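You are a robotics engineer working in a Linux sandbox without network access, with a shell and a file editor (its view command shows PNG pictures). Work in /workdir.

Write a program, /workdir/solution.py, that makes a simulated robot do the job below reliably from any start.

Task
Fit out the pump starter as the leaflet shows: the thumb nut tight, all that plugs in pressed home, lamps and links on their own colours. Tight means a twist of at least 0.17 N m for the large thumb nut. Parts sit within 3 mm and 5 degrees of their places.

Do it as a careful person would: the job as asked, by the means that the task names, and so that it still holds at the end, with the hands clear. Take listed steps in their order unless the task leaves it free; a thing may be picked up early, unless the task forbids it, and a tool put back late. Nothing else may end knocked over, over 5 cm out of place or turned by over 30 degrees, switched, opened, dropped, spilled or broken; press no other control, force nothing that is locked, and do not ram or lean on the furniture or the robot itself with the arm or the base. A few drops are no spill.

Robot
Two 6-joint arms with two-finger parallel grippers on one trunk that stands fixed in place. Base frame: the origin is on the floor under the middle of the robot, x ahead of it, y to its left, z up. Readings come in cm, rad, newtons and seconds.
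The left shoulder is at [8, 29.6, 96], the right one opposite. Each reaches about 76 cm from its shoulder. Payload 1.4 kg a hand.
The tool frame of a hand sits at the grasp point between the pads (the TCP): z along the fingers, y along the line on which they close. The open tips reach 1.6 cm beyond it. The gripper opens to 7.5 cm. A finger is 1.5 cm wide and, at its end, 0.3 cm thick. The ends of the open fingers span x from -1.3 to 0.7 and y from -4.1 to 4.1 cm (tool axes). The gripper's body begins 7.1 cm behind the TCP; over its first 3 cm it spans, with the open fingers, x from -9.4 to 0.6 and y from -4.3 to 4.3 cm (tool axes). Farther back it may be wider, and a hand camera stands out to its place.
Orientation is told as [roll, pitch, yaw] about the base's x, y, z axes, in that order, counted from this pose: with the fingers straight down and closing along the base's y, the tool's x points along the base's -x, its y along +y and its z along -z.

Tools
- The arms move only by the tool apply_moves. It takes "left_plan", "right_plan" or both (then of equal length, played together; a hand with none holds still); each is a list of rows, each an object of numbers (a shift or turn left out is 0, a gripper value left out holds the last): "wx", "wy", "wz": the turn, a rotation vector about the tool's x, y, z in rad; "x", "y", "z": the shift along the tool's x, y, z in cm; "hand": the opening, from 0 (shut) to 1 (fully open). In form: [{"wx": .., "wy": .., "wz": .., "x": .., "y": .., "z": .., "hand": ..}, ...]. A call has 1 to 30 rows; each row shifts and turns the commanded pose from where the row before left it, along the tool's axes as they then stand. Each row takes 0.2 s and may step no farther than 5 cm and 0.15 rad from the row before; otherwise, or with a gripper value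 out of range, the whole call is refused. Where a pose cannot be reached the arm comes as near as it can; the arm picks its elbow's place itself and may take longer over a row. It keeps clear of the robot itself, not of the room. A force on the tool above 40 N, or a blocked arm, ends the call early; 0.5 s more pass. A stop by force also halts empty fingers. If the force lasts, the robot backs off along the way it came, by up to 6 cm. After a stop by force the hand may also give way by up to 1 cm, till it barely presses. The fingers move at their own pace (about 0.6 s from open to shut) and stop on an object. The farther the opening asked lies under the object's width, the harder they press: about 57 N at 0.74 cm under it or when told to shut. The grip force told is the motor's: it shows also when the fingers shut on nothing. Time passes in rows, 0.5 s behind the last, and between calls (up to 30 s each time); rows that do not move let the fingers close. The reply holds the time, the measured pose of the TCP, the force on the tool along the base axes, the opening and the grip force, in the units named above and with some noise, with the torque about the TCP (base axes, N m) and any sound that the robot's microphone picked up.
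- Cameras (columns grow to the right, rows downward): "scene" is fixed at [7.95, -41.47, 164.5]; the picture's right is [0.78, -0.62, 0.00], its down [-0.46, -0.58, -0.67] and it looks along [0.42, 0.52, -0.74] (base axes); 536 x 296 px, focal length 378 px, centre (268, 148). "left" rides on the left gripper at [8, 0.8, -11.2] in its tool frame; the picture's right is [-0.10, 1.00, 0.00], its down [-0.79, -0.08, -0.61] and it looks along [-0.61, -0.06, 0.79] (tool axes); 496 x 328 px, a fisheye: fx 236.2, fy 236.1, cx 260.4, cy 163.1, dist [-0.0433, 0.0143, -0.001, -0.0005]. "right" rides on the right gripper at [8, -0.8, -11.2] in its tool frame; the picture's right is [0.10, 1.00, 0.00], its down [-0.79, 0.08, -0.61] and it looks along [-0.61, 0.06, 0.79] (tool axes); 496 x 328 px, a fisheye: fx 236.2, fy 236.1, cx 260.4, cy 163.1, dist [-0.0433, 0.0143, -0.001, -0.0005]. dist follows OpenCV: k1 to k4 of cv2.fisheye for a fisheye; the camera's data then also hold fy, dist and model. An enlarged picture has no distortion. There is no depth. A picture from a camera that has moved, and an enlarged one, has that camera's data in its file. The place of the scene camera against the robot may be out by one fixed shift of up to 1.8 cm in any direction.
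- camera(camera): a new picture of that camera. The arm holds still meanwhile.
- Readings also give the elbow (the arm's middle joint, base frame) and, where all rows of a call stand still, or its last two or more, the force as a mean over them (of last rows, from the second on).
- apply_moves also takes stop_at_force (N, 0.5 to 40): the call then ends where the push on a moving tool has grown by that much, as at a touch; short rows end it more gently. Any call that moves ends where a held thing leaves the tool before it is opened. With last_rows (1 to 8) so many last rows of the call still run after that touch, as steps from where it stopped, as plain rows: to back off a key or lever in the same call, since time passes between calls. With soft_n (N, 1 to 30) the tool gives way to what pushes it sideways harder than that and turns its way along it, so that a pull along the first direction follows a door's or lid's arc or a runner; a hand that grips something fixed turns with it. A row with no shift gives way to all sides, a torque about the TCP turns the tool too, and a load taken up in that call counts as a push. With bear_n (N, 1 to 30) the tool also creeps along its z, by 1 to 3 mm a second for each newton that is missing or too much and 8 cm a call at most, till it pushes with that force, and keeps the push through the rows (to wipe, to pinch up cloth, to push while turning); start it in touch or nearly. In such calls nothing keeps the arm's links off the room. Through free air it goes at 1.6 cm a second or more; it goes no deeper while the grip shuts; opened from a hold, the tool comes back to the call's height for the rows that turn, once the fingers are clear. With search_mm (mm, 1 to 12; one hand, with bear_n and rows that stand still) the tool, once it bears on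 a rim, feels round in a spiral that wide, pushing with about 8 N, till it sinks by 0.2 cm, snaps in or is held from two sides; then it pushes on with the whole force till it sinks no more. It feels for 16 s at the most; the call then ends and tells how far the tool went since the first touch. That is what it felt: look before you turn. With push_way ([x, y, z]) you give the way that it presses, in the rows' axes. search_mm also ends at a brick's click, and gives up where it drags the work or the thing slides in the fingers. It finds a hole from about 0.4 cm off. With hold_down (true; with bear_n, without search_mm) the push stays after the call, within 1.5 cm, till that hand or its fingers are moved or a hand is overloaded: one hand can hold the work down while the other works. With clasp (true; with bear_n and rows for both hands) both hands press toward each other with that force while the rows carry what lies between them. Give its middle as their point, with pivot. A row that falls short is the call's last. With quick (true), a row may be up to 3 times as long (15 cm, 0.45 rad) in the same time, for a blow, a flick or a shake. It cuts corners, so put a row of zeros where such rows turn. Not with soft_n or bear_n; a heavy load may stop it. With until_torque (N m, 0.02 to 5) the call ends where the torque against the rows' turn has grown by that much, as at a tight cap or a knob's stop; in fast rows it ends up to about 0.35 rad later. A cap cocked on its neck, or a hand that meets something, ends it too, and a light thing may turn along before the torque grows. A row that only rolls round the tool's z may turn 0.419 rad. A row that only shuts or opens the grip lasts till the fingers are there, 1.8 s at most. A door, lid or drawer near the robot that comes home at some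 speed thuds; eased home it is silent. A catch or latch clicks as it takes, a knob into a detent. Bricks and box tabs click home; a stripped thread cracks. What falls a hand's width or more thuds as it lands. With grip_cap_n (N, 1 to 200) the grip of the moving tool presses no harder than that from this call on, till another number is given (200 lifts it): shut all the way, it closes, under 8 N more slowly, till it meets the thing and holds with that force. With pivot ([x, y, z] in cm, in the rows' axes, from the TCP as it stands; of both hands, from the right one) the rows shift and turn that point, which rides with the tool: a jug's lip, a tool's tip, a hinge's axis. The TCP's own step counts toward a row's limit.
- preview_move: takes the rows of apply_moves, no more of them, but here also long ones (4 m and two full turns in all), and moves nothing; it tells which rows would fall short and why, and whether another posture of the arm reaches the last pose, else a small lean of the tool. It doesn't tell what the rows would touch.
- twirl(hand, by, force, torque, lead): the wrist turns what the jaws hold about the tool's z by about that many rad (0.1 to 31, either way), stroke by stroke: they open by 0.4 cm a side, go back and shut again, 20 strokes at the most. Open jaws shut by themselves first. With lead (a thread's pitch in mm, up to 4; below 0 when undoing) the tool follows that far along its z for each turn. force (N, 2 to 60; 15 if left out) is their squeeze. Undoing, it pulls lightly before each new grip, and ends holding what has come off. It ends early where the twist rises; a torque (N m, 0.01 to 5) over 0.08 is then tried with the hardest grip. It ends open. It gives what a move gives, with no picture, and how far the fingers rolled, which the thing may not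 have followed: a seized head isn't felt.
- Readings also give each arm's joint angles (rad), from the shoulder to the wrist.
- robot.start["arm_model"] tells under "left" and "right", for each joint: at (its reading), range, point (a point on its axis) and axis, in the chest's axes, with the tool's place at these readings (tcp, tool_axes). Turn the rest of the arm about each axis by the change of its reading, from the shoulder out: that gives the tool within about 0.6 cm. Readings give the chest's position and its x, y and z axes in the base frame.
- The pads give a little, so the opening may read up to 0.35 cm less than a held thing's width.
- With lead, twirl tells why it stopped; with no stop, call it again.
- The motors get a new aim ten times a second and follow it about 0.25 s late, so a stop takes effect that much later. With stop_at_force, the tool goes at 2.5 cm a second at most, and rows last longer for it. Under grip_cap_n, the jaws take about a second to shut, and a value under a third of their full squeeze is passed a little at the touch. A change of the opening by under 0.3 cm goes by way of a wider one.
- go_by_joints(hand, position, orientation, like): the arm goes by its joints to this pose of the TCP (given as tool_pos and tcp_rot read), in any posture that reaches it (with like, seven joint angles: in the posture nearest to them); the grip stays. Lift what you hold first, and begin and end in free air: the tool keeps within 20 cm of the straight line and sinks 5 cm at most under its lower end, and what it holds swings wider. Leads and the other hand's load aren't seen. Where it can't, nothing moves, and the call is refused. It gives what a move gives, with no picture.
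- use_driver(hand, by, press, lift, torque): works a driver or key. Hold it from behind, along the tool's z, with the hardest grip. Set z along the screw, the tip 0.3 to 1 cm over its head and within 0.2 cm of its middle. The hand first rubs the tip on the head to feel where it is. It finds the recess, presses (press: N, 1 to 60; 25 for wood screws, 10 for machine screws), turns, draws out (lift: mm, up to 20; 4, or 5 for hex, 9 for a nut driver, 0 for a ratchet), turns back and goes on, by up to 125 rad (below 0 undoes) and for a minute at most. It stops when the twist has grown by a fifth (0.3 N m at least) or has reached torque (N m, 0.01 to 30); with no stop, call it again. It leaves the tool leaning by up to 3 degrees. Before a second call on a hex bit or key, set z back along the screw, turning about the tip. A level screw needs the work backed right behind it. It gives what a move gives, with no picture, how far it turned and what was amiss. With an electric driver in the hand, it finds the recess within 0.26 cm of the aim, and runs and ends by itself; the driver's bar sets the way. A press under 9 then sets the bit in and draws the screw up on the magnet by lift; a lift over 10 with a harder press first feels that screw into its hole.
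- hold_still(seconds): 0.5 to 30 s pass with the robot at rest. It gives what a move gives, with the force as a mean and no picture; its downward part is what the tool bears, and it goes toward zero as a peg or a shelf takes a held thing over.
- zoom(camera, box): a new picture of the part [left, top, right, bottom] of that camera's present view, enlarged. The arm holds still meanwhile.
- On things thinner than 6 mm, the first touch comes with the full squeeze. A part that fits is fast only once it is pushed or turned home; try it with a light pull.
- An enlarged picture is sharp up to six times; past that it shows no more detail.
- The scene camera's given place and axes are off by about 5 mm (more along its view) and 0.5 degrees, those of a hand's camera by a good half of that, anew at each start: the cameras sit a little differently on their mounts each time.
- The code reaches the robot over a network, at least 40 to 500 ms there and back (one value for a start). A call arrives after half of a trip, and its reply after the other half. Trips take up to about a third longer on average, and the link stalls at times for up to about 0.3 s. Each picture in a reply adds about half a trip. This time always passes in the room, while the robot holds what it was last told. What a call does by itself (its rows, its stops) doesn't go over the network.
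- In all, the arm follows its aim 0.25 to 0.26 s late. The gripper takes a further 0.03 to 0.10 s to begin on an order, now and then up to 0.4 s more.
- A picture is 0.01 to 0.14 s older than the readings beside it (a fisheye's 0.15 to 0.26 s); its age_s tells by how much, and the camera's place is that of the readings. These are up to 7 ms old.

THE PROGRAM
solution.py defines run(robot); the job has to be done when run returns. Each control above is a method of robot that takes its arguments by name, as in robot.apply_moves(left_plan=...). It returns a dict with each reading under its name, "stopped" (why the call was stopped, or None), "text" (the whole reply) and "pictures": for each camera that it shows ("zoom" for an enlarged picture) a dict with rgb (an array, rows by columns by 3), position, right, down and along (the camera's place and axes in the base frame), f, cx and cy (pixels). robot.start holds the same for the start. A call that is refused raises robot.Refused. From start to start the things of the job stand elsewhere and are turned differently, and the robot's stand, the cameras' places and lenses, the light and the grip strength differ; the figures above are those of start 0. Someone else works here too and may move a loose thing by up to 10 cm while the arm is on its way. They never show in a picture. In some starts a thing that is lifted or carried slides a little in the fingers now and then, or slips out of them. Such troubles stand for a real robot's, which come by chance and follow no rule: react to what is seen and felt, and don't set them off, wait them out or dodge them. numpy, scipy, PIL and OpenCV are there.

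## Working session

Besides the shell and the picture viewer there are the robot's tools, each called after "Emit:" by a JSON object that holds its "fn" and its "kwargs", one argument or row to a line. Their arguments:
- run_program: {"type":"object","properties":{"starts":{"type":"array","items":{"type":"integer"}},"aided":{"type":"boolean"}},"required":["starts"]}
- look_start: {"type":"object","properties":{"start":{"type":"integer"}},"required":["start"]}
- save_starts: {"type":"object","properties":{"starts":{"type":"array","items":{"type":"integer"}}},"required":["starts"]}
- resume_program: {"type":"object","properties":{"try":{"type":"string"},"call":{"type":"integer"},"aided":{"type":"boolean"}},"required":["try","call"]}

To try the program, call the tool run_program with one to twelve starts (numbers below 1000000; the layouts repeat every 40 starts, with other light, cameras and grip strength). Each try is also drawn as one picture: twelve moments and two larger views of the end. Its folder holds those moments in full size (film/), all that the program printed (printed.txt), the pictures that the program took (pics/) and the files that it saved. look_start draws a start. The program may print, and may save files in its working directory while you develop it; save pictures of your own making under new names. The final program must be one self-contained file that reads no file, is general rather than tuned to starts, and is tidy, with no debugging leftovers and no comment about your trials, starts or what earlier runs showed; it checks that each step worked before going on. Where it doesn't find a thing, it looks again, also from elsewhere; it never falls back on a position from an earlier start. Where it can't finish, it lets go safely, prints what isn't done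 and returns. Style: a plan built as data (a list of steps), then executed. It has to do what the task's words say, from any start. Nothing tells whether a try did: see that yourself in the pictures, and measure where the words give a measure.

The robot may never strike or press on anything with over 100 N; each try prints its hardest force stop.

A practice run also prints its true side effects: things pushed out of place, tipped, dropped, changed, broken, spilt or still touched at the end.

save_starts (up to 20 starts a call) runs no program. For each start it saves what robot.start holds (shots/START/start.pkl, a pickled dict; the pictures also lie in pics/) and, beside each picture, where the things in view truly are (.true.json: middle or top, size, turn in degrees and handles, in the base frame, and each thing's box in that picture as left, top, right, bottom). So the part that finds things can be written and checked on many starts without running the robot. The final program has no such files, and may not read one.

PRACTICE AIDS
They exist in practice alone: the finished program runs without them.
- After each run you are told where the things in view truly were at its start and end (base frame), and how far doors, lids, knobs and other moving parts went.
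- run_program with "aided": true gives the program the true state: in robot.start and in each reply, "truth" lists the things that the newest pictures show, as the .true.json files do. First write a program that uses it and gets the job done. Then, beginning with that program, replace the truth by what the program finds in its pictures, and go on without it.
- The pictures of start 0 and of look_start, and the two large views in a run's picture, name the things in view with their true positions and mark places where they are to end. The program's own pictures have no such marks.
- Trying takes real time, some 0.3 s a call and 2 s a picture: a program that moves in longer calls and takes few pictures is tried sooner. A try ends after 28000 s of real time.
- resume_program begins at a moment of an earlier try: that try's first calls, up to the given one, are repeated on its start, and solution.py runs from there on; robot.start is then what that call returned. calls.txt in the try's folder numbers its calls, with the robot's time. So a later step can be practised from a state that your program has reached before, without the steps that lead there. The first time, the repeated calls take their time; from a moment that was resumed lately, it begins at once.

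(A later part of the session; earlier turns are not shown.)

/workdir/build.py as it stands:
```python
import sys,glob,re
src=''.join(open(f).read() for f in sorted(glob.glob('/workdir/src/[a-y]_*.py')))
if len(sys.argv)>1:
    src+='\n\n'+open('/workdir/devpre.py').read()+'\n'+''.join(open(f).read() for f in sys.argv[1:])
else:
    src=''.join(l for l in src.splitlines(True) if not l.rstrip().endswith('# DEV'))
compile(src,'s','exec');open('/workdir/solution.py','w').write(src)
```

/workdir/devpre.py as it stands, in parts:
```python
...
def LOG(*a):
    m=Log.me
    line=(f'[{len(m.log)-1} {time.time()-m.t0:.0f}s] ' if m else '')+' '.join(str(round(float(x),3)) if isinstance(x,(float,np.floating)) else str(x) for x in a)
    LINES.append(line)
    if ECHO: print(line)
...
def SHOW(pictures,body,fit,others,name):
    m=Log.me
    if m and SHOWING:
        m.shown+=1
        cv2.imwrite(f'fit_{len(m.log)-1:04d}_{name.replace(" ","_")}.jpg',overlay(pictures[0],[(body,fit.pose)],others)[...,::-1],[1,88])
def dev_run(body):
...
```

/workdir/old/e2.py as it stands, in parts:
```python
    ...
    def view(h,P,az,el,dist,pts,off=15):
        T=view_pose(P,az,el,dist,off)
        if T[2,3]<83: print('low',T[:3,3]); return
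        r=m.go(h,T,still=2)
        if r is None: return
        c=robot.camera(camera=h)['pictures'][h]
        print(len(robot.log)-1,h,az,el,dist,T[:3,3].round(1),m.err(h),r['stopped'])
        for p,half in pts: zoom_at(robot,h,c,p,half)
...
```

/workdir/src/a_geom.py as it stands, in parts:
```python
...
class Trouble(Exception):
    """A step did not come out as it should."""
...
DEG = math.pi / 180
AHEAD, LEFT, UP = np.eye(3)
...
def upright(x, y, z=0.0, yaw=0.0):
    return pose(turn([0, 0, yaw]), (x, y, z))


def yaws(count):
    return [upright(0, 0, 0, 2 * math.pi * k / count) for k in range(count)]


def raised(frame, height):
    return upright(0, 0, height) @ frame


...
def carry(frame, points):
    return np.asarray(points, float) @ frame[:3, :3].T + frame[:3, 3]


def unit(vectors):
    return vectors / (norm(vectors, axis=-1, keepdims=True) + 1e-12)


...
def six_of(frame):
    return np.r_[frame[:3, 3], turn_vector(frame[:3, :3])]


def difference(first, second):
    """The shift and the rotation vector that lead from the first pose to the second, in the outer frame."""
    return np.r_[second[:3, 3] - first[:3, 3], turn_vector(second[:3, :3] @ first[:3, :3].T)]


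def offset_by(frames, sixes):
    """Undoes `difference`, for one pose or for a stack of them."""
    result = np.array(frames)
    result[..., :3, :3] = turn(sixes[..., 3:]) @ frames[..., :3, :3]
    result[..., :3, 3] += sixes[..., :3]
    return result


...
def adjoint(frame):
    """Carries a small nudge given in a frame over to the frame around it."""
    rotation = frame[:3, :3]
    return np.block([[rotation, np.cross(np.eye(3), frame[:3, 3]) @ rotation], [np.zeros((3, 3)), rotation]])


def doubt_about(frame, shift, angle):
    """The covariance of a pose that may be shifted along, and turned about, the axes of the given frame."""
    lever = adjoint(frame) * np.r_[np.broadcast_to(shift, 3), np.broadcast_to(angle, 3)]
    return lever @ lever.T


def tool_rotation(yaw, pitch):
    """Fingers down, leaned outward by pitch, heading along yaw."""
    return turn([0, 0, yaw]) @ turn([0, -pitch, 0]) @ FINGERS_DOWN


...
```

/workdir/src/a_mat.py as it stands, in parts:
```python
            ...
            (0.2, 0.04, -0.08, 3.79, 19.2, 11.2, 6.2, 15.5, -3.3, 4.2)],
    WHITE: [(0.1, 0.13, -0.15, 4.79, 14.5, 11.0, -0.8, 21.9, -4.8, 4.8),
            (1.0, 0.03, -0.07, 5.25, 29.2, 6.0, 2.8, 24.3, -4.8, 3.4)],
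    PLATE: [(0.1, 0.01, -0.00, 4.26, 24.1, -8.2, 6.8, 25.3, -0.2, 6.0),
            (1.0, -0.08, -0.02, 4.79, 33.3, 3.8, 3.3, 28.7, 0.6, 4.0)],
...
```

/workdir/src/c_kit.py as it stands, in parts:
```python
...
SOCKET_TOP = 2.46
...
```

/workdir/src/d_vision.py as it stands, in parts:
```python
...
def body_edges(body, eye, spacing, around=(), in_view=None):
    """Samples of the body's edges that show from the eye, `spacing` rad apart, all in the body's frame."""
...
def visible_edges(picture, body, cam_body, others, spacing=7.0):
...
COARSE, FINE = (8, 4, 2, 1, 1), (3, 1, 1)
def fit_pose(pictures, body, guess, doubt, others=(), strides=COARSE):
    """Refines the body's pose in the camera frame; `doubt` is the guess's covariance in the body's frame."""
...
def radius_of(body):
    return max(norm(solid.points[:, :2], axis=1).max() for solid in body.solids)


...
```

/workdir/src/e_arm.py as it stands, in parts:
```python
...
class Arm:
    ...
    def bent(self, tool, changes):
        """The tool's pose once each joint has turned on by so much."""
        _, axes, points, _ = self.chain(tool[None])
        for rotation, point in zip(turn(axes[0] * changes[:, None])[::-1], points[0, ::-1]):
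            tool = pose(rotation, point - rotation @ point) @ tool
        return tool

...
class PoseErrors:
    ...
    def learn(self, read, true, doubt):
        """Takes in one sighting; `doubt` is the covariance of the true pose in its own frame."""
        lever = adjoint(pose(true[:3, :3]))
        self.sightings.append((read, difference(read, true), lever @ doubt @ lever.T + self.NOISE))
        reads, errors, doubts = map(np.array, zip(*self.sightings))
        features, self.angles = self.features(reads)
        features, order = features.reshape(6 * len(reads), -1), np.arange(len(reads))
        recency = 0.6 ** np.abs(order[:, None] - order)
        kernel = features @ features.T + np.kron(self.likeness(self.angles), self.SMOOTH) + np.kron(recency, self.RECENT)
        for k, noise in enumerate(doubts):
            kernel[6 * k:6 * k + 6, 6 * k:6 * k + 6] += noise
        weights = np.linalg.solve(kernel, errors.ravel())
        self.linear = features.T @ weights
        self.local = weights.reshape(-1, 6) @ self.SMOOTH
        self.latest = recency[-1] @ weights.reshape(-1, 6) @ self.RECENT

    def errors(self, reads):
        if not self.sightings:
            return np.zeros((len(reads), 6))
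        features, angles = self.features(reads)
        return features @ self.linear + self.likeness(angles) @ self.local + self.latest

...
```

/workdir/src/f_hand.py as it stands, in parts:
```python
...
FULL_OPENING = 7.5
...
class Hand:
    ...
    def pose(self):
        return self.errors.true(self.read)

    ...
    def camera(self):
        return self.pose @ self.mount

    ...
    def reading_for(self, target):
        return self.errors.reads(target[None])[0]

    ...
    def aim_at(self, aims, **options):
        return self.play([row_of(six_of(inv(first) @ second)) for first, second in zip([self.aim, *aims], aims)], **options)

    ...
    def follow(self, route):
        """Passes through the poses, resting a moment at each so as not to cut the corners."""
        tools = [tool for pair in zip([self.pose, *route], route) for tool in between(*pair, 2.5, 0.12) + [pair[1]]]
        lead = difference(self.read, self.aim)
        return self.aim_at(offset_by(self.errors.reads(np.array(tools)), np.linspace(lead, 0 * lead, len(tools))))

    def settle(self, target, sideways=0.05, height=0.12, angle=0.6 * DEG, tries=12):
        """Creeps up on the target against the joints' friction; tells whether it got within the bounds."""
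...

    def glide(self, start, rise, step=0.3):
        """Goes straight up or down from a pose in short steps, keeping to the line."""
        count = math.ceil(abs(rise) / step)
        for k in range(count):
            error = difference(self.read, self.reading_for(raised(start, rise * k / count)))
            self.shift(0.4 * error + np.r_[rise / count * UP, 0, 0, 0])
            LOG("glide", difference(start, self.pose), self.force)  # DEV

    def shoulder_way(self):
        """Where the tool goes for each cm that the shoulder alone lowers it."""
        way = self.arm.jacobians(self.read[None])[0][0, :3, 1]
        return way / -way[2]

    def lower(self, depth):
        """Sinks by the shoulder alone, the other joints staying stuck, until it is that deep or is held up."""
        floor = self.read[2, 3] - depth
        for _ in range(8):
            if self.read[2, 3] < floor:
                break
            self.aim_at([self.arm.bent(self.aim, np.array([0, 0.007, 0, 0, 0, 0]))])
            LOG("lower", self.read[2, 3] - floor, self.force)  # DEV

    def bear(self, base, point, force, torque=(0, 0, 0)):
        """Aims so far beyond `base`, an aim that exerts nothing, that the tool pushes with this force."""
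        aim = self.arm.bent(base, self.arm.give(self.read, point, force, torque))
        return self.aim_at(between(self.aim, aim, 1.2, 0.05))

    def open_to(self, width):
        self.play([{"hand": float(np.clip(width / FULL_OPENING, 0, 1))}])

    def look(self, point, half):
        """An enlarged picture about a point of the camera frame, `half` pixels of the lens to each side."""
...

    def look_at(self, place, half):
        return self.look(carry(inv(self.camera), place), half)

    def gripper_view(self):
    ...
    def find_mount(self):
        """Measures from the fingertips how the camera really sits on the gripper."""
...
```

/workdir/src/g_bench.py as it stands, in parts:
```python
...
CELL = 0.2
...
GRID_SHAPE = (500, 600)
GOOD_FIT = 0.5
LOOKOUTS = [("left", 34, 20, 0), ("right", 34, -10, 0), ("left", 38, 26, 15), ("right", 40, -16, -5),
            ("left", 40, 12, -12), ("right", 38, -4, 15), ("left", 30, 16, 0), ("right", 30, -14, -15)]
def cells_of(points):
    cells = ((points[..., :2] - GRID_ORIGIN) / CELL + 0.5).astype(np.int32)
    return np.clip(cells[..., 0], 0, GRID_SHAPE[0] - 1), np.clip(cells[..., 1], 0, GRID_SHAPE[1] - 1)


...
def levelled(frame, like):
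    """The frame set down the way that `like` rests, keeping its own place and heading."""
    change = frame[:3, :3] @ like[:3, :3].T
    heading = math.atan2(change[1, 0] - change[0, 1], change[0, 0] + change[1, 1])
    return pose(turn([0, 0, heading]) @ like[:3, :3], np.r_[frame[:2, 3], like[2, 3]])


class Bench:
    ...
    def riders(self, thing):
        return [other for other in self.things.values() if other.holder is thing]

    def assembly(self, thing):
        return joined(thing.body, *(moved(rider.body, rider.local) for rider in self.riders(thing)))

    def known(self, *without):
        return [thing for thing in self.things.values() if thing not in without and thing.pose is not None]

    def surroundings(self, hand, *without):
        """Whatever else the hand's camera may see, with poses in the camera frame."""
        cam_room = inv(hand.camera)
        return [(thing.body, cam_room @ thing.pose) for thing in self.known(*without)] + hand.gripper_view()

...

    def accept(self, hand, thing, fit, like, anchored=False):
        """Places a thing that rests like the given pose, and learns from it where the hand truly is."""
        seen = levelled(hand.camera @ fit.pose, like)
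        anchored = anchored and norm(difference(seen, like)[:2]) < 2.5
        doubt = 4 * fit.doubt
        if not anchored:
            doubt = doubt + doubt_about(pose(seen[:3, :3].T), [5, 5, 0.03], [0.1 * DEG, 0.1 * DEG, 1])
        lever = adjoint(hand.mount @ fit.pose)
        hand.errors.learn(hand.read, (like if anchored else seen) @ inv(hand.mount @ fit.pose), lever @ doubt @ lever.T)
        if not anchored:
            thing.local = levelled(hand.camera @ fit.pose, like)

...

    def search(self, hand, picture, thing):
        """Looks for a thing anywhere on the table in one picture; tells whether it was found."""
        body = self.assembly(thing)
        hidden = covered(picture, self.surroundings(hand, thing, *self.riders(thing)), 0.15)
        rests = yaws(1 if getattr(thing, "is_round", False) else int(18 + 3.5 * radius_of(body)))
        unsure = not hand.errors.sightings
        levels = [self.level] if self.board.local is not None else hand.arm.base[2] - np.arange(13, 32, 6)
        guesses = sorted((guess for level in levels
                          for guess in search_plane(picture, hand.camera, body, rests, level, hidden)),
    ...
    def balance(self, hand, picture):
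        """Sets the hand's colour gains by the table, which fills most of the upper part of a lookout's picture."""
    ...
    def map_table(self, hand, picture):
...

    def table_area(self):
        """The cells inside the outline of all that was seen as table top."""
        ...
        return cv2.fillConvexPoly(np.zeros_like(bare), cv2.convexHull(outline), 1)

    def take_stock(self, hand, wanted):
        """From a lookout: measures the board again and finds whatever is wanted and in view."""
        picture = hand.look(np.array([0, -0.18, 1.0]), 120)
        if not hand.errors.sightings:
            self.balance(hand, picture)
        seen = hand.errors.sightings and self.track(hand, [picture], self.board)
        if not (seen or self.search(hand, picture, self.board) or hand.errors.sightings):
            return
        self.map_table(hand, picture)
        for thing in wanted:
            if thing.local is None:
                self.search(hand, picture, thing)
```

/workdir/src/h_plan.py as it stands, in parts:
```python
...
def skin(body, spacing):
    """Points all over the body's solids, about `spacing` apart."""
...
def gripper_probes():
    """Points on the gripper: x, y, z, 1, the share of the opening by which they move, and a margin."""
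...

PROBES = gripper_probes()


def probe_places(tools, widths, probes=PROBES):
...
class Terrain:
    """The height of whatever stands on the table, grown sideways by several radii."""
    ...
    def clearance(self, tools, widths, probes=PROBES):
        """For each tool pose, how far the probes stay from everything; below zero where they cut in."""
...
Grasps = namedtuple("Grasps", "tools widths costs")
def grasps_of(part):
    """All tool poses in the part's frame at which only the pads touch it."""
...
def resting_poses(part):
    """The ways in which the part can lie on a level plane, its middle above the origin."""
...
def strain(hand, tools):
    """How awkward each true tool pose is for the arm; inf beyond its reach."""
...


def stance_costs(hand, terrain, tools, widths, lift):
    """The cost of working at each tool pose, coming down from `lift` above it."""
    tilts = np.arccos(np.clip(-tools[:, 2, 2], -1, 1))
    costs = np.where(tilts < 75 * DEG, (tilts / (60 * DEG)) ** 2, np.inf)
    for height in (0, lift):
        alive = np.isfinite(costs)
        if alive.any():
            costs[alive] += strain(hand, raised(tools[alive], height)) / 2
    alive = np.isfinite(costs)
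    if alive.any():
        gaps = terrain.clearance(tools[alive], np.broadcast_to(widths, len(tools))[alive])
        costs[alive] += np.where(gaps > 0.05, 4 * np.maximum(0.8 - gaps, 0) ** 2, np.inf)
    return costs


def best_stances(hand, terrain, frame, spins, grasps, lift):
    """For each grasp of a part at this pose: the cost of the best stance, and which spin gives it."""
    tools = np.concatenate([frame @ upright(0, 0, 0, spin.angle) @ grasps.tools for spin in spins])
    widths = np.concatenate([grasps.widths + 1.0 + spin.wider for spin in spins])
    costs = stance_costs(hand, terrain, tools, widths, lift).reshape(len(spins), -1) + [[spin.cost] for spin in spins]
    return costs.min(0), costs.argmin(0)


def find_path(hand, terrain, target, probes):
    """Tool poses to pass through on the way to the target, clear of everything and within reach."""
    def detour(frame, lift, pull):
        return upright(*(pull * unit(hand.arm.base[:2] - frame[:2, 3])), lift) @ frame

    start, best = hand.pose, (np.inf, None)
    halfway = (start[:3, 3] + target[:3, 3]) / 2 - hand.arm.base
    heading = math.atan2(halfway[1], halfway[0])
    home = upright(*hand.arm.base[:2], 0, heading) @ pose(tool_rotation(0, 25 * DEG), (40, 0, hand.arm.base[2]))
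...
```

View /workdir/v/a.png

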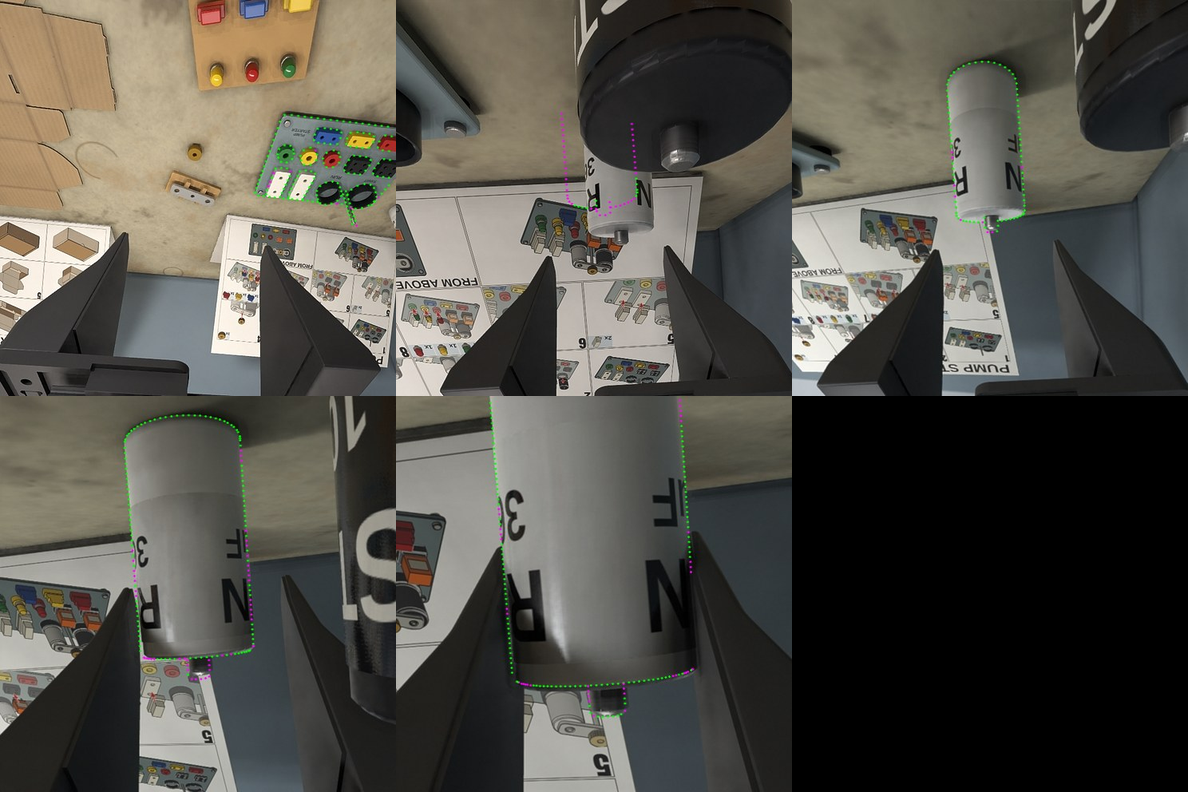

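```bash
cd /workdir && python - <<'E'
s=open('/workdir/src/a_mat.py').read()
s=s.replace('''    WHITE: [(0.1, 0.13, -0.15, 4.79, 14.5, 11.0, -0.8, 21.9, -4.8, 4.8),
''','''    WHITE: [(0.1, 0.13, -0.15, 4.79, 14.5, 11.0, -0.8, 21.9, -4.8, 4.8),
            (0.3, 0.02, -0.05, 4.60, 30.0, 5.0, 0.0, 26.0, 0.0, 3.5),
''')
open('/workdir/src/a_mat.py','w').write(s)

s=open('/workdir/src/e_arm.py').read()
s=s.replace('''        self.sightings.append((read, difference(read, true), lever @ doubt @ lever.T + self.NOISE))
''','''        error, doubt = difference(read, true), lever @ doubt @ lever.T + self.NOISE
        if self.sightings and self.sightings[-1][0] is read:
            _, earlier, earlier_doubt = self.sightings.pop()
            gain = earlier_doubt @ inv(earlier_doubt + doubt)
            error, doubt = earlier + gain @ (error - earlier), gain @ doubt
        self.sightings.append((read, error, doubt))
''')
open('/workdir/src/e_arm.py','w').write(s)

s=open('/workdir/src/f_hand.py').read()
a=s.index('    def glide');b=s.index('    def shoulder_way')
s=s[:a]+s[b:]
a=s.index('    def lower');b=s.index('    def bear')
s=s[:a]+'''    def swing(self, rise, step):
        """Rises or sinks by the shoulder alone, the other joints staying stuck, till it is there or is held up."""
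        goal = self.read[2, 3] + rise
        for _ in range(8):
            if (goal - self.read[2, 3]) * rise <= 0:
                break
            self.aim_at([self.arm.bent(self.aim, np.array([0, -math.copysign(step, rise), 0, 0, 0, 0]))])

'''+s[b:]
s=s.replace('''    def look_at(self, place, half):
        return self.look(carry(inv(self.camera), place), half)
''','''    def look_at(self, place, radius):
        """A picture that takes in a ball of this radius about a place in the room."""
        point = carry(inv(self.camera), place)
        return self.look(point, np.clip(self.lens["f"] * math.atan2(radius, norm(point)), 45, 160))
''')
open('/workdir/src/f_hand.py','w').write(s)

s=open('/workdir/src/g_bench.py').read()
a=s.index('    def accept');b=s.index('    def search')
s=s[:a]+'''    def accept(self, hand, thing, fit, like, expected=False):
        """Places a thing that rests like the given pose, and learns from it where the hand truly is."""
        seen = levelled(hand.camera @ fit.pose, like)
        change = difference(seen, like)
        expected = expected and norm(change[:2]) < 2.5 and abs(change[5]) < 6 * DEG
        shift, yaw = (5.0, 1.0) if not expected else (0.0, 0.0) if thing is self.board else (0.5, 3 * DEG)
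        doubt = 4 * fit.doubt + doubt_about(pose(seen[:3, :3].T), [shift, shift, 0.03], [0.1 * DEG, 0.1 * DEG, yaw])
        lever = adjoint(hand.mount @ fit.pose)
        hand.errors.learn(hand.read, (like if expected else seen) @ inv(hand.mount @ fit.pose), lever @ doubt @ lever.T)
        if shift:
            thing.local = levelled(hand.camera @ fit.pose, like)

    def track(self, hand, picture, thing, shift=0.6, angle=2 * DEG):
        """Measures a thing that stands about where it was; tells whether it is there."""
        for strides in (COARSE, (16, 12, 8) + COARSE):
            fit = self.fit(hand, [picture], thing, thing.local, [shift, shift, 0.6 * shift], [angle, angle, 2 * angle], strides)
            LOG("track", hand.side, thing.name, round(fit.quality, 2), fit.count, difference(thing.local, hand.camera @ fit.pose))  # DEV
            SHOW([picture], self.assembly(thing), fit, self.surroundings(hand, thing, *self.riders(thing)), thing.name)  # DEV
            if fit.quality > GOOD_FIT and fit.count > 12:
                self.accept(hand, thing, fit, thing.local, True)
                return True
            shift *= 2
        return False

    def prominence(self, hand, picture, thing):
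        """How many samples of a thing's edges should show in the picture; none if most of it is out of sight."""
        body, frame = self.assembly(thing), inv(hand.camera) @ thing.pose
        count = len(visible_edges(picture, body, frame, self.surroundings(hand, thing, *self.riders(thing))).points)
        whole = len(body_edges(body, inv(frame)[:3, 3], 7.0 / picture.f).points)
        return count if count > 20 and count > min(0.6 * whole, 0.15 * whole + 90) else 0

    def review(self, hand, picture):
        """Measures again all that should show in the picture, and looks for what is not where it was."""
        placed = [thing for thing in self.things.values() if thing.holder is None and thing.local is not None]
        for count, thing in sorted(((self.prominence(hand, picture, t), t) for t in placed), key=lambda item: -item[0]):
            if count and not self.track(hand, picture, thing) and thing is not self.board:
                thing.local = None
        for thing in self.missing():
            self.search(hand, picture, thing)

    def missing(self):
        return [thing for thing in self.things.values() if thing.holder is None and thing.local is None]

'''+s[b:]
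a=s.index('    def take_stock')
s=s[:a]+'''    def take_stock(self, hand):
        """From a lookout: measures the board and whatever else is in view."""
        picture = hand.look(np.array([0, -0.18, 1.0]), 120)
        if not hand.errors.sightings:
            self.balance(hand, picture)
            if not self.search(hand, picture, self.board):
                return
        self.review(hand, picture)
        self.map_table(hand, picture)


'''
open('/workdir/src/g_bench.py','w').write(s)

s=open('/workdir/src/h_plan.py').read()
s=s.replace('''PROBES = gripper_probes()
''','''PROBES = gripper_probes()
LINE_OF_SIGHT = np.linspace([8, 0, -11.2, 1, 0, 0], [2.2, 0, 0.2, 1, 0, 0], 14)
''')
s=s.replace('''        costs[alive] += np.where(gaps > 0.05, 4 * np.maximum(0.8 - gaps, 0) ** 2, np.inf)
''','''        costs[alive] += np.where(gaps > 0.05, 4 * np.maximum(0.8 - gaps, 0) ** 2, np.inf)
        costs[alive] += np.clip(0.3 - 0.5 * terrain.clearance(tools[alive], 0, LINE_OF_SIGHT), 0, 1)
''')
a=s.index('def best_stances');b=s.index('def find_path')
s=s[:a]+'''def best_stances(hand, terrain, frame, spins, grasps, lift, wanted=True):
    """For each wanted grasp of a part at this pose: the cost of the best stance, and which spin gives it."""
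    wanted = np.broadcast_to(wanted, len(grasps.tools))
    tools = np.concatenate([frame @ upright(0, 0, 0, spin.angle) @ grasps.tools[wanted] for spin in spins])
    widths = np.concatenate([grasps.widths[wanted] + 1.0 + spin.wider for spin in spins])
    costs = np.tile([[spin.cost] for spin in spins], len(wanted)) + np.where(wanted, 0, np.inf)
    costs[:, wanted] += stance_costs(hand, terrain, tools, widths, lift).reshape(len(spins), -1)
    return costs.min(0), costs.argmin(0)


Move = namedtuple("Move", "cost hand stance width opening")
Stop = namedtuple("Stop", "place lift onward")


class Route:
    """Finds the grasps that take a part to its seat, if need be by way of places where it is taken anew."""
    REGRASP = 1.5

    def __init__(self, part, hands, terrain, seat, stopovers):
        self.part, self.hands, self.terrain, self.stopovers = part, hands, terrain, stopovers
        self.grasps = grasps_of(part)
        self.stops = [Stop(seat, part.travel, 0.0)]

    def stances(self, frame, spins, lift, wanted):
        """Costs and spins, with a row for each hand and a column for each grasp."""
        wanted = np.broadcast_to(wanted, (len(self.hands), len(self.grasps.costs)))
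        found = [best_stances(hand, self.terrain, frame, spins, self.grasps, lift, row)
                 for hand, row in zip(self.hands, wanted)]
        return [np.array(field) for field in zip(*found)]

    def onward(self, wanted=True):
        return self.grasps.costs + np.min([self.stances(stop.place, self.part.set_down, stop.lift + 1.5, wanted)[0]
                                           + stop.onward for stop in self.stops], 0)

    def deepen(self):
        """Allows for one more change of grasp."""
        onward = self.onward()
        costs = [(self.stances(place, self.part.take_up, 3.0, np.isfinite(onward))[0] + onward).min()
                 for place in self.stopovers]
        self.stops[1:] = [Stop(place, 0.0, cost + self.REGRASP)
                          for place, cost in zip(self.stopovers, costs) if np.isfinite(cost)]

    def taking(self, changes=3):
        """How to take the part from where it lies."""
        first, spins = self.stances(self.part.pose, self.part.take_up, 3.0, True)
        total = first + self.onward(np.isfinite(first))
        for count in range(1, changes + 1):
            if total.min() < 4 * count or not np.isfinite(first).any():
                break
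            self.deepen()
            total = first + self.onward(np.isfinite(first))
        side, best = np.unravel_index(total.argmin(), total.shape)
        spin, width = self.part.take_up[spins[side, best]], self.grasps.widths[best]
        return Move(total.min(), self.hands[side], upright(0, 0, 0, spin.angle) @ self.grasps.tools[best],
                    width, width + 1.0 + spin.wider)

    def placing(self, changes=3):
        """Where to put the part as it now sits in the fingers, and with which spin."""
        part, hand = self.part, self.part.holder
        grasp = Grasps(inv(part.local)[None], np.array([hand.width]), np.zeros(1))
        for _ in range(changes + 1):
            found = [best_stances(hand, self.terrain, stop.place, part.set_down, grasp, stop.lift + 1.5)
                     for stop in self.stops]
            total = [cost[0] + stop.onward for (cost, _), stop in zip(found, self.stops)]
            best = int(np.argmin(total))
            LOG("placing", best, total[best], len(total))  # DEV
            if np.isfinite(total[best]):
                return self.stops[best], upright(0, 0, 0, part.set_down[found[best][1][0]].angle)
            self.deepen()
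        raise Trouble("there is no place for it as it sits in the fingers")


'''+s[b:]
open('/workdir/src/h_plan.py','w').write(s)
E
cat > src/i_job.py <<'E'
# ---------------------------------------------------------------- handling the parts

LOOKOUT_HEIGHT, LOOKOUT_PITCH = 12.0, 22 * DEG


def points_of(thing):
    return carry(thing.pose, np.concatenate([solid.points for solid in thing.body.solids]))


def ball_of(thing, margin):
    """The middle of a thing, and a radius that takes it in with a margin."""
    points = points_of(thing)
    middle = (points.min(0) + points.max(0)) / 2
    return middle, norm(points - middle, axis=1).max() + margin


class Fitter(Bench):
    """Takes the parts from where they lie to where they belong."""

    def terrain(self, *without):
        things = [thing for thing in self.known(*without) if not isinstance(thing.holder, Hand)]
        return Terrain(np.full(GRID_SHAPE, self.level if things else 0, np.float32), things)

    def travel(self, hand, target):
        """Takes the hand to a pose by a free way, with the other one parked."""
        for other in self.hands.values():
            if other is not hand and not other.parked:
                self.park(other)
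        self.go(hand, target)

    def go(self, hand, target):
        loads = [carry(part.local, skin(part.body, 0.8)) for part in self.riders(hand)]
        probes = np.concatenate([PROBES] + [np.c_[load, np.tile([1, 0, 0], (len(load), 1))] for load in loads])
        if hand.follow(find_path(hand, self.terrain(), target, probes)):
            raise Trouble("the hand was stopped on its way")

    def park(self, hand):
        self.go(hand, pose(tool_rotation(0, 12 * DEG), hand.arm.base + [21, 0, 5]))
        hand.parked = True

    def survey(self, least=0):
        """Visits lookouts, at least so many, until every loose thing is found."""
        for count, (side, x, y, yaw) in enumerate(LOOKOUTS):
            if count >= least and not self.missing():
                return
            hand = self.hands[side]
            self.travel(hand, pose(tool_rotation(yaw * DEG, LOOKOUT_PITCH), (x, y, hand.arm.base[2] + LOOKOUT_HEIGHT)))
            if hand.mount is hand.told_mount:
                hand.find_mount()
            self.take_stock(hand)

    def stopovers(self, part, terrain):
        """Poses in which the part may be left for a moment: on bare table, or laid across two empty sockets."""
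        middle = carry(self.board.pose, (-12, 0, 0))
        grid = np.stack(np.meshgrid(np.arange(-8, 5, 2.0), np.arange(-20, 21, 2.0), [0]), -1).reshape(-1, 3) + middle
        bare = (terrain.layers[..., 0] < self.level + 0.1) & (self.table_area() > 0)
        room = cv2.distanceTransform(bare.astype(np.uint8), cv2.DIST_L2, 3)[cells_of(grid)] * CELL
        rating = np.minimum(room, 7) - 0.15 * norm(grid - middle, axis=1)
        spots = []
        for index in np.argsort(-rating):
            if room[index] > radius_of(part.body) + 1 and all(norm(grid[index] - spot) > 5 for spot in spots):
                spots.append(grid[index])
        rests = [spin @ rest for rest in resting_poses(part)
                 for spin in yaws(1 if part.is_round and abs(rest[2, 2]) > 0.9 else 8)]
        places = [upright(*spot) @ rest for spot in spots[:3] for rest in rests]
        if radius_of(part.body) > 4:
            empty = [other.seat[:3, 3] for other in self.things.values()
                     if isinstance(other, Part) and other.seat[2, 3] == SOCKET_TOP and other.holder is not self.board]
            places = places[:len(rests)] + [self.board.pose @ upright(*(a + b) / 2, math.atan2(a[0] - b[0], b[1] - a[1]))
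                                            for a, b in itertools.permutations(empty, 2) if b[1] > a[1] and norm(a - b) < 5.5]
        return places

    def route(self, part):
        terrain = self.terrain(part)
        return Route(part, list(self.hands.values()), terrain, self.board.pose @ part.seat, self.stopovers(part, terrain))

    def locate(self, hand, picture, part):
        """Measures a part that rests on another thing; tells whether it is there."""
        fit = self.fit(hand, [picture], part, part.pose, [0.3, 0.3, 0.1], np.array([1, 1, 5]) * DEG)
        LOG("locate", part.name, round(fit.quality, 2), fit.count, difference(part.pose, hand.camera @ fit.pose))  # DEV
        SHOW([picture], part.body, fit, self.surroundings(hand, part), part.name)  # DEV
        if fit.quality > GOOD_FIT:
            part.local = levelled(inv(part.holder.pose) @ hand.camera @ fit.pose, part.local)
        return fit.quality > GOOD_FIT

    def inspect_grip(self, hand, part, shift, angle, picture=None):
        """Measures how the part sits between the fingers."""
        picture = picture or hand.look_at(*ball_of(part, 0.8))
        doubt = doubt_about(inv(part.local), [shift, 0.05, shift], [1.5 * DEG, angle, 1.5 * DEG])
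        others = self.surroundings(hand, part)
        fit = fit_pose([picture], part.body, inv(hand.mount) @ part.local, doubt, others)
        LOG("grip", part.name, round(fit.quality, 2), fit.count, difference(part.local, hand.mount @ fit.pose), "sd", np.sqrt(fit.doubt.diagonal()))  # DEV
        SHOW([picture], part.body, fit, others, "grip")  # DEV
        if fit.quality < 0.4:
            raise Trouble("it is not in the fingers")
        part.local = hand.mount @ fit.pose

    def sight(self, hand, part, closely=False):
        """Measures the held part against the board."""
        picture = hand.look_at(*ball_of(part, 5.5))
        if not self.track(hand, picture, self.board):
            raise Trouble("the board is not in sight")
        self.inspect_grip(hand, part, 0.2, 4 * DEG, None if closely else picture)

    def approach(self, part):
        """Brings a hand over the part, planning anew until the plan agrees with what the hand sees there."""
        above = None
        for _ in range(4):
            self.survey()
            if part.pose is None:
                raise Trouble("it is nowhere to be seen")
            route = self.route(part)
            move = route.taking()
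            LOG("taking", part.name, move.cost, move.hand.side, len(route.stops), six_of(part.pose @ move.stance))  # DEV
            if not np.isfinite(move.cost):
                raise Trouble("no grasp leads to its place")
            hand, tool = move.hand, part.pose @ move.stance
            change = difference(tool, above) if above is not None and not hand.parked else np.full(6, np.inf)
            if norm(change[:3]) < 2.5 and norm(change[3:]) < 25 * DEG:
                return route, move
            above = tool
            self.travel(hand, self.viewpoint(hand, raised(tool, points_of(part)[:, 2].max() + 5.5 - tool[2, 3])))
            hand.open_to(FULL_OPENING)
            self.review(hand, hand.look_at(*ball_of(part, 11.0)))
            if part.holder is not None and part.pose is not None:
                pass
        raise Trouble("it does not stay in one place")

    def viewpoint(self, hand, tool):
        """The pose itself, or one drawn back toward the shoulder as far as reach demands."""
        for pull in np.arange(0, 8, 0.5):
            drawn = upright(*(pull * unit(hand.arm.base[:2] - tool[:2, 3]))) @ tool
            if strain(hand, drawn[None])[0] < 1.2:
                return drawn
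        return tool

    def take(self, part, move):
        hand = move.hand

        def stance(height):
            return raised(part.pose @ move.stance, height)

        hover = points_of(part)[:, 2].max() + 2.2 - stance(0)[2, 3]
        hand.open_to(min(move.opening + 0.4, FULL_OPENING))
        hand.settle(stance(hover), 0.3, 0.7, 2 * DEG)
        hand.move(stance(0.7), 0.7)
        hand.settle(stance(0.3), 0.25, 0.4, 2 * DEG)
        picture = hand.look_at(*ball_of(part, 4.0))
        if not (self.track(hand, picture, part) if part.holder is None else
                self.track(hand, picture, part.holder) and self.locate(hand, picture, part)):
            raise Trouble("it is not where it was")
        LOG("settled", hand.settle(stance(0), 0.1, 0.1, 1 * DEG), difference(stance(0), hand.pose))  # DEV
        held, start = inv(hand.pose) @ part.pose, hand.pose
        hand.open_to(0)
        LOG("closed", hand.width, move.width, hand.reply[hand.side + "_grip_force"], difference(start, hand.pose))  # DEV
        if abs(hand.width - move.width + 0.1) > 0.5:
            raise Trouble("the fingers did not close on it")
        part.holder, part.local = hand, held
        hand.swing(0.15, 0.01)
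        LOG("swung", difference(start, hand.pose))  # DEV
        hand.move(raised(start, 3.0), 0.4)
        LOG("lifted", difference(start, hand.pose))  # DEV
        self.inspect_grip(hand, part, 0.3, 6 * DEG)

    def plug(self, hand, part, place, most):
        def entry(height):
            return upright(*(-height * hand.shoulder_way())) @ raised(place, part.travel - 0.05) @ inv(part.local)

        hand.settle(entry(0.5), 0.15, 0.25, 1.5 * DEG)
        self.sight(hand, part, True)
        LOG("lined up", hand.settle(entry(0.25), 0.07, 0.15, 0.8 * DEG), difference(place, part.pose))  # DEV
        lead = difference(hand.read, hand.aim)
        hand.swing(place[2, 3] + part.travel - 0.15 - part.pose[2, 3], 0.007)
        LOG("lowered", difference(place, part.pose))  # DEV
        for force in range(4, most + 1, 4):
            base = offset_by(hand.reading_for(raised(place, part.pose[2, 3] - place[2, 3]) @ inv(part.local)), lead)
            hand.bear(base, (hand.read @ part.local)[:3, 3], -force * UP)
            LOG("press", force, difference(place, part.pose), hand.force, hand.reply[hand.side + "_torque"])  # DEV
            if "snap" in hand.reply["text"]:
                break
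        hand.bear(offset_by(hand.read, lead), hand.read[:3, 3], 0 * UP)
        LOG("eased", difference(place, part.pose))  # DEV
        self.sight(hand, part)
        LOG("at", difference(place, part.pose))  # DEV
E
cat > x1.py <<'E'
def body(r):
    f=Fitter(r); f.survey(4)
    for name in ('run capacitor','start capacitor','first fuse carrier','second fuse carrier','green lamp','blue link'):
        part=f.things[name]; route,move=f.approach(part); hand=move.hand
        f.take(part,move); stop,spin=route.placing(); place=stop.place@spin
        f.travel(hand,raised(place,part.travel+2)@inv(part.local)); f.sight(hand,part)
        f.plug(hand,part,place,12 if 'cap' in name else 24)
        hand.open_to(move.width+1.0); LOG('opened',difference(place,part.pose))
        part.holder,part.local=f.board,part.seat
        hand.move(raised(hand.pose,4),0.8)
        picture=hand.look_at(*ball_of(part,4))
        f.track(hand,picture,f.board)
        fit=f.fit(hand,[picture],part,part.pose,0.3,4*DEG); LOG('seated?',fit.quality,fit.count,difference(part.pose,hand.camera@fit.pose))
run=dev_run(body)
E
python build.py x1.py
```

```text
(no output)
```

Emit:
{"fn": "run_program", "kwargs": {
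  "starts": [1,2]
}}

```text
start 1: the program ran to its end; ended at 91 s after 55 calls; force stops 0; side effects: ps run is still touched; picture: runs/011_start1/film.png
truly, at the start (base frame, cm): start capacitor middle [59.9, 27.9, 77.6], turned -93.0 degrees; run capacitor middle [69.0, 26.8, 77.6], turned -87.0 degrees; capacitor strap middle [69.1, -15.7, 76.0], turned -108.0 degrees; fuse carrier middle [50.1, 34.4, 76.5], turned -86.0 degrees; plug-in relay middle [42.4, 33.8, 76.7], turned -86.0 degrees; fuse carrier middle [50.5, 28.8, 76.5], turned -86.0 degrees; plug-in relay middle [42.8, 28.2, 76.7], turned -86.0 degrees; red pilot lamp middle [47.1, -10.0, 76.3], turned -77.0 degrees; red link plug middle [42.3, -15.8, 76.2], turned -77.0 degrees; yellow pilot lamp middle [48.1, -14.3, 76.3], turned -77.0 degrees; yellow link plug middle [40.3, -6.8, 76.2], turned -77.0 degrees; green pilot lamp middle [46.2, -5.7, 76.3], turned -77.0 degrees; blue link plug middle [41.3, -11.3, 76.2], turned -77.0 degrees; large thumb nut middle [60.7, -16.1, 74.7], turned -85.0 degrees; brown mailer left front ear middle [41.8, -39.5, 74.1], turned to -0.0 degrees (shut 90.0, open 0.0); fuse block middle [46.7, 31.3, 74.7], turned -86.0 degrees
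truly, at the end (base frame, cm): start capacitor middle [59.9, 27.9, 77.6], turned -93.0 degrees; run capacitor middle [65.2, 9.3, 78.9], turned -166.0 degrees; capacitor strap middle [69.1, -15.7, 76.0], turned -108.0 degrees; fuse carrier middle [50.1, 34.4, 76.5], turned -86.0 degrees; plug-in relay middle [42.4, 33.8, 76.7], turned -86.0 degrees; fuse carrier middle [50.5, 28.8, 76.5], turned -86.0 degrees; plug-in relay middle [42.8, 28.2, 76.7], turned -86.0 degrees; red pilot lamp middle [47.1, -10.0, 76.3], turned -77.0 degrees; red link plug middle [42.3, -15.8, 76.2], turned -77.0 degrees; yellow pilot lamp middle [48.1, -14.3, 76.3], turned -77.0 degrees; yellow link plug middle [40.3, -6.8, 76.2], turned -77.0 degrees; green pilot lamp middle [46.2, -5.7, 76.3], turned -77.0 degrees; blue link plug middle [41.3, -11.3, 76.2], turned -77.0 degrees; large thumb nut middle [60.7, -16.1, 74.7], turned -85.0 degrees; pump starter leaflet middle [85.9, 12.5, 87.3], turned -94.0 degrees; strap rest middle [69.1, -15.7, 74.8], turned -108.0 degrees
truly, parts that move: brown mailer left front ear turns from 90 (shut) to 0 (open) degrees: -0 at the start, -0 to -0 on the way, -0 at the end; brown mailer left inner wall turns from 90 (shut) to 0 (open) degrees: 0 at the start, 0 to 0 on the way, 0 at the end
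      ~~~~^^^
  File "solution.py", line 1578, in body
    f.plug(hand,part,place,12 if 'cap' in name else 24)
    ~~~~~~^^^^^^^^^^^^^^^^^^^^^^^^^^^^^^^^^^^^^^^^^^^^^
  File "solution.py", line 1518, in plug
    self.sight(hand, part)
    ~~~~~~~~~~^^^^^^^^^^^^
  File "solution.py", line 1438, in sight
    self.inspect_grip(hand, part, 0.2, 4 * DEG, None if closely else picture)
    ~~~~~~~~~~~~~~~~~^^^^^^^^^^^^^^^^^^^^^^^^^^^^^^^^^^^^^^^^^^^^^^^^^^^^^^^^
  File "solution.py", line 1430, in inspect_grip
    raise Trouble("it is not in the fingers")
<run_path>.Trouble: it is not in the fingers

start 2: the program ran to its end; ended at 137 s after 103 calls; force stops 0; side effects: ps start is still touched; picture: runs/011_start2/film.png
truly, at the start (base frame, cm): start capacitor middle [58.1, 38.5, 77.6], turned -73.0 degrees; run capacitor middle [65.7, 31.8, 77.6], turned -104.0 degrees; capacitor strap middle [66.7, -9.9, 76.0], turned -115.0 degrees; fuse carrier middle [50.7, 29.8, 76.5], turned -55.0 degrees; plug-in relay middle [44.3, 25.4, 76.7], turned -55.0 degrees; fuse carrier middle [53.9, 25.2, 76.5], turned -55.0 degrees; plug-in relay middle [47.5, 20.8, 76.7], turned -55.0 degrees; red pilot lamp middle [52.7, -15.4, 76.3], turned -86.0 degrees; red link plug middle [47.1, -20.4, 76.2], turned -86.0 degrees; yellow pilot lamp middle [53.1, -19.8, 76.3], turned -86.0 degrees; yellow link plug middle [46.4, -11.3, 76.2], turned -86.0 degrees; green pilot lamp middle [52.4, -11.0, 76.3], turned -86.0 degrees; blue link plug middle [46.8, -15.9, 76.2], turned -86.0 degrees; large thumb nut middle [59.3, -8.6, 74.7], turned -105.0 degrees; fuse block middle [49.4, 25.5, 74.7], turned -55.0 degrees; lamp block middle [49.8, -15.6, 74.7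], turned -86.0 degrees
truly, at the end (base frame, cm): start capacitor middle [65.0, 16.2, 81.0], turned -131.0 degrees; run capacitor middle [65.1, 9.4, 78.8], turned -150.0 degrees; capacitor strap middle [66.7, -9.9, 76.0], turned -115.0 degrees; fuse carrier middle [50.7, 29.8, 76.5], turned -55.0 degrees; plug-in relay middle [44.3, 25.4, 76.7], turned -55.0 degrees; fuse carrier middle [53.9, 25.2, 76.5], turned -55.0 degrees; plug-in relay middle [47.5, 20.8, 76.7], turned -55.0 degrees; red pilot lamp middle [52.7, -15.4, 76.3], turned -86.0 degrees; red link plug middle [47.1, -20.4, 76.2], turned -86.0 degrees; yellow pilot lamp middle [53.1, -19.8, 76.3], turned -86.0 degrees; yellow link plug middle [46.4, -11.3, 76.2], turned -86.0 degrees; green pilot lamp middle [52.4, -11.0, 76.3], turned -86.0 degrees; blue link plug middle [46.8, -15.9, 76.2], turned -86.0 degrees; large thumb nut middle [59.3, -8.6, 74.7], turned -105.0 degrees; fuse block middle [49.4, 25.5, 74.7], turned -55.0 degrees; pump starter leaflet middle [85.8, 4.8, 87.3], turned -95.0 degrees
truly, parts that move: brown mailer left front ear turns from 90 (shut) to 0 (open) degrees: -0 at the start, -0 to -0 on the way, -0 at the end; brown mailer left inner wall turns from 90 (shut) to 0 (open) degrees: 0 at the start, 0 to 0 on the way, 0 at the end
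^
  File "solution.py", line 1578, in body
    f.plug(hand,part,place,12 if 'cap' in name else 24)
    ~~~~~~^^^^^^^^^^^^^^^^^^^^^^^^^^^^^^^^^^^^^^^^^^^^^
  File "solution.py", line 1505, in plug
    self.sight(hand, part, True)
    ~~~~~~~~~~^^^^^^^^^^^^^^^^^^
  File "solution.py", line 1438, in sight
    self.inspect_grip(hand, part, 0.2, 4 * DEG, None if closely else picture)
    ~~~~~~~~~~~~~~~~~^^^^^^^^^^^^^^^^^^^^^^^^^^^^^^^^^^^^^^^^^^^^^^^^^^^^^^^^
  File "solution.py", line 1430, in inspect_grip
    raise Trouble("it is not in the fingers")
<run_path>.Trouble: it is not in the fingers
```

```bash
cd /workdir; wc src/*; ls runs | tail -8
```

```text
  121   440  3356 src/a_geom.py
   35   310  2149 src/a_mat.py
  104   610  4769 src/b_solid.py
  148  1061  8218 src/c_kit.py
  257  1657 13636 src/d_vision.py
  139   887  7304 src/e_arm.py
  140   697  6513 src/f_hand.py
  168  1093  9351 src/g_bench.py
  223  1390 11973 src/h_plan.py
  184  1070  9809 src/i_job.py
 1519  9215 77078 total
007_start2
008_start1
008_start10
009_start1
010_start1
010_start2
011_start1
011_start2
```

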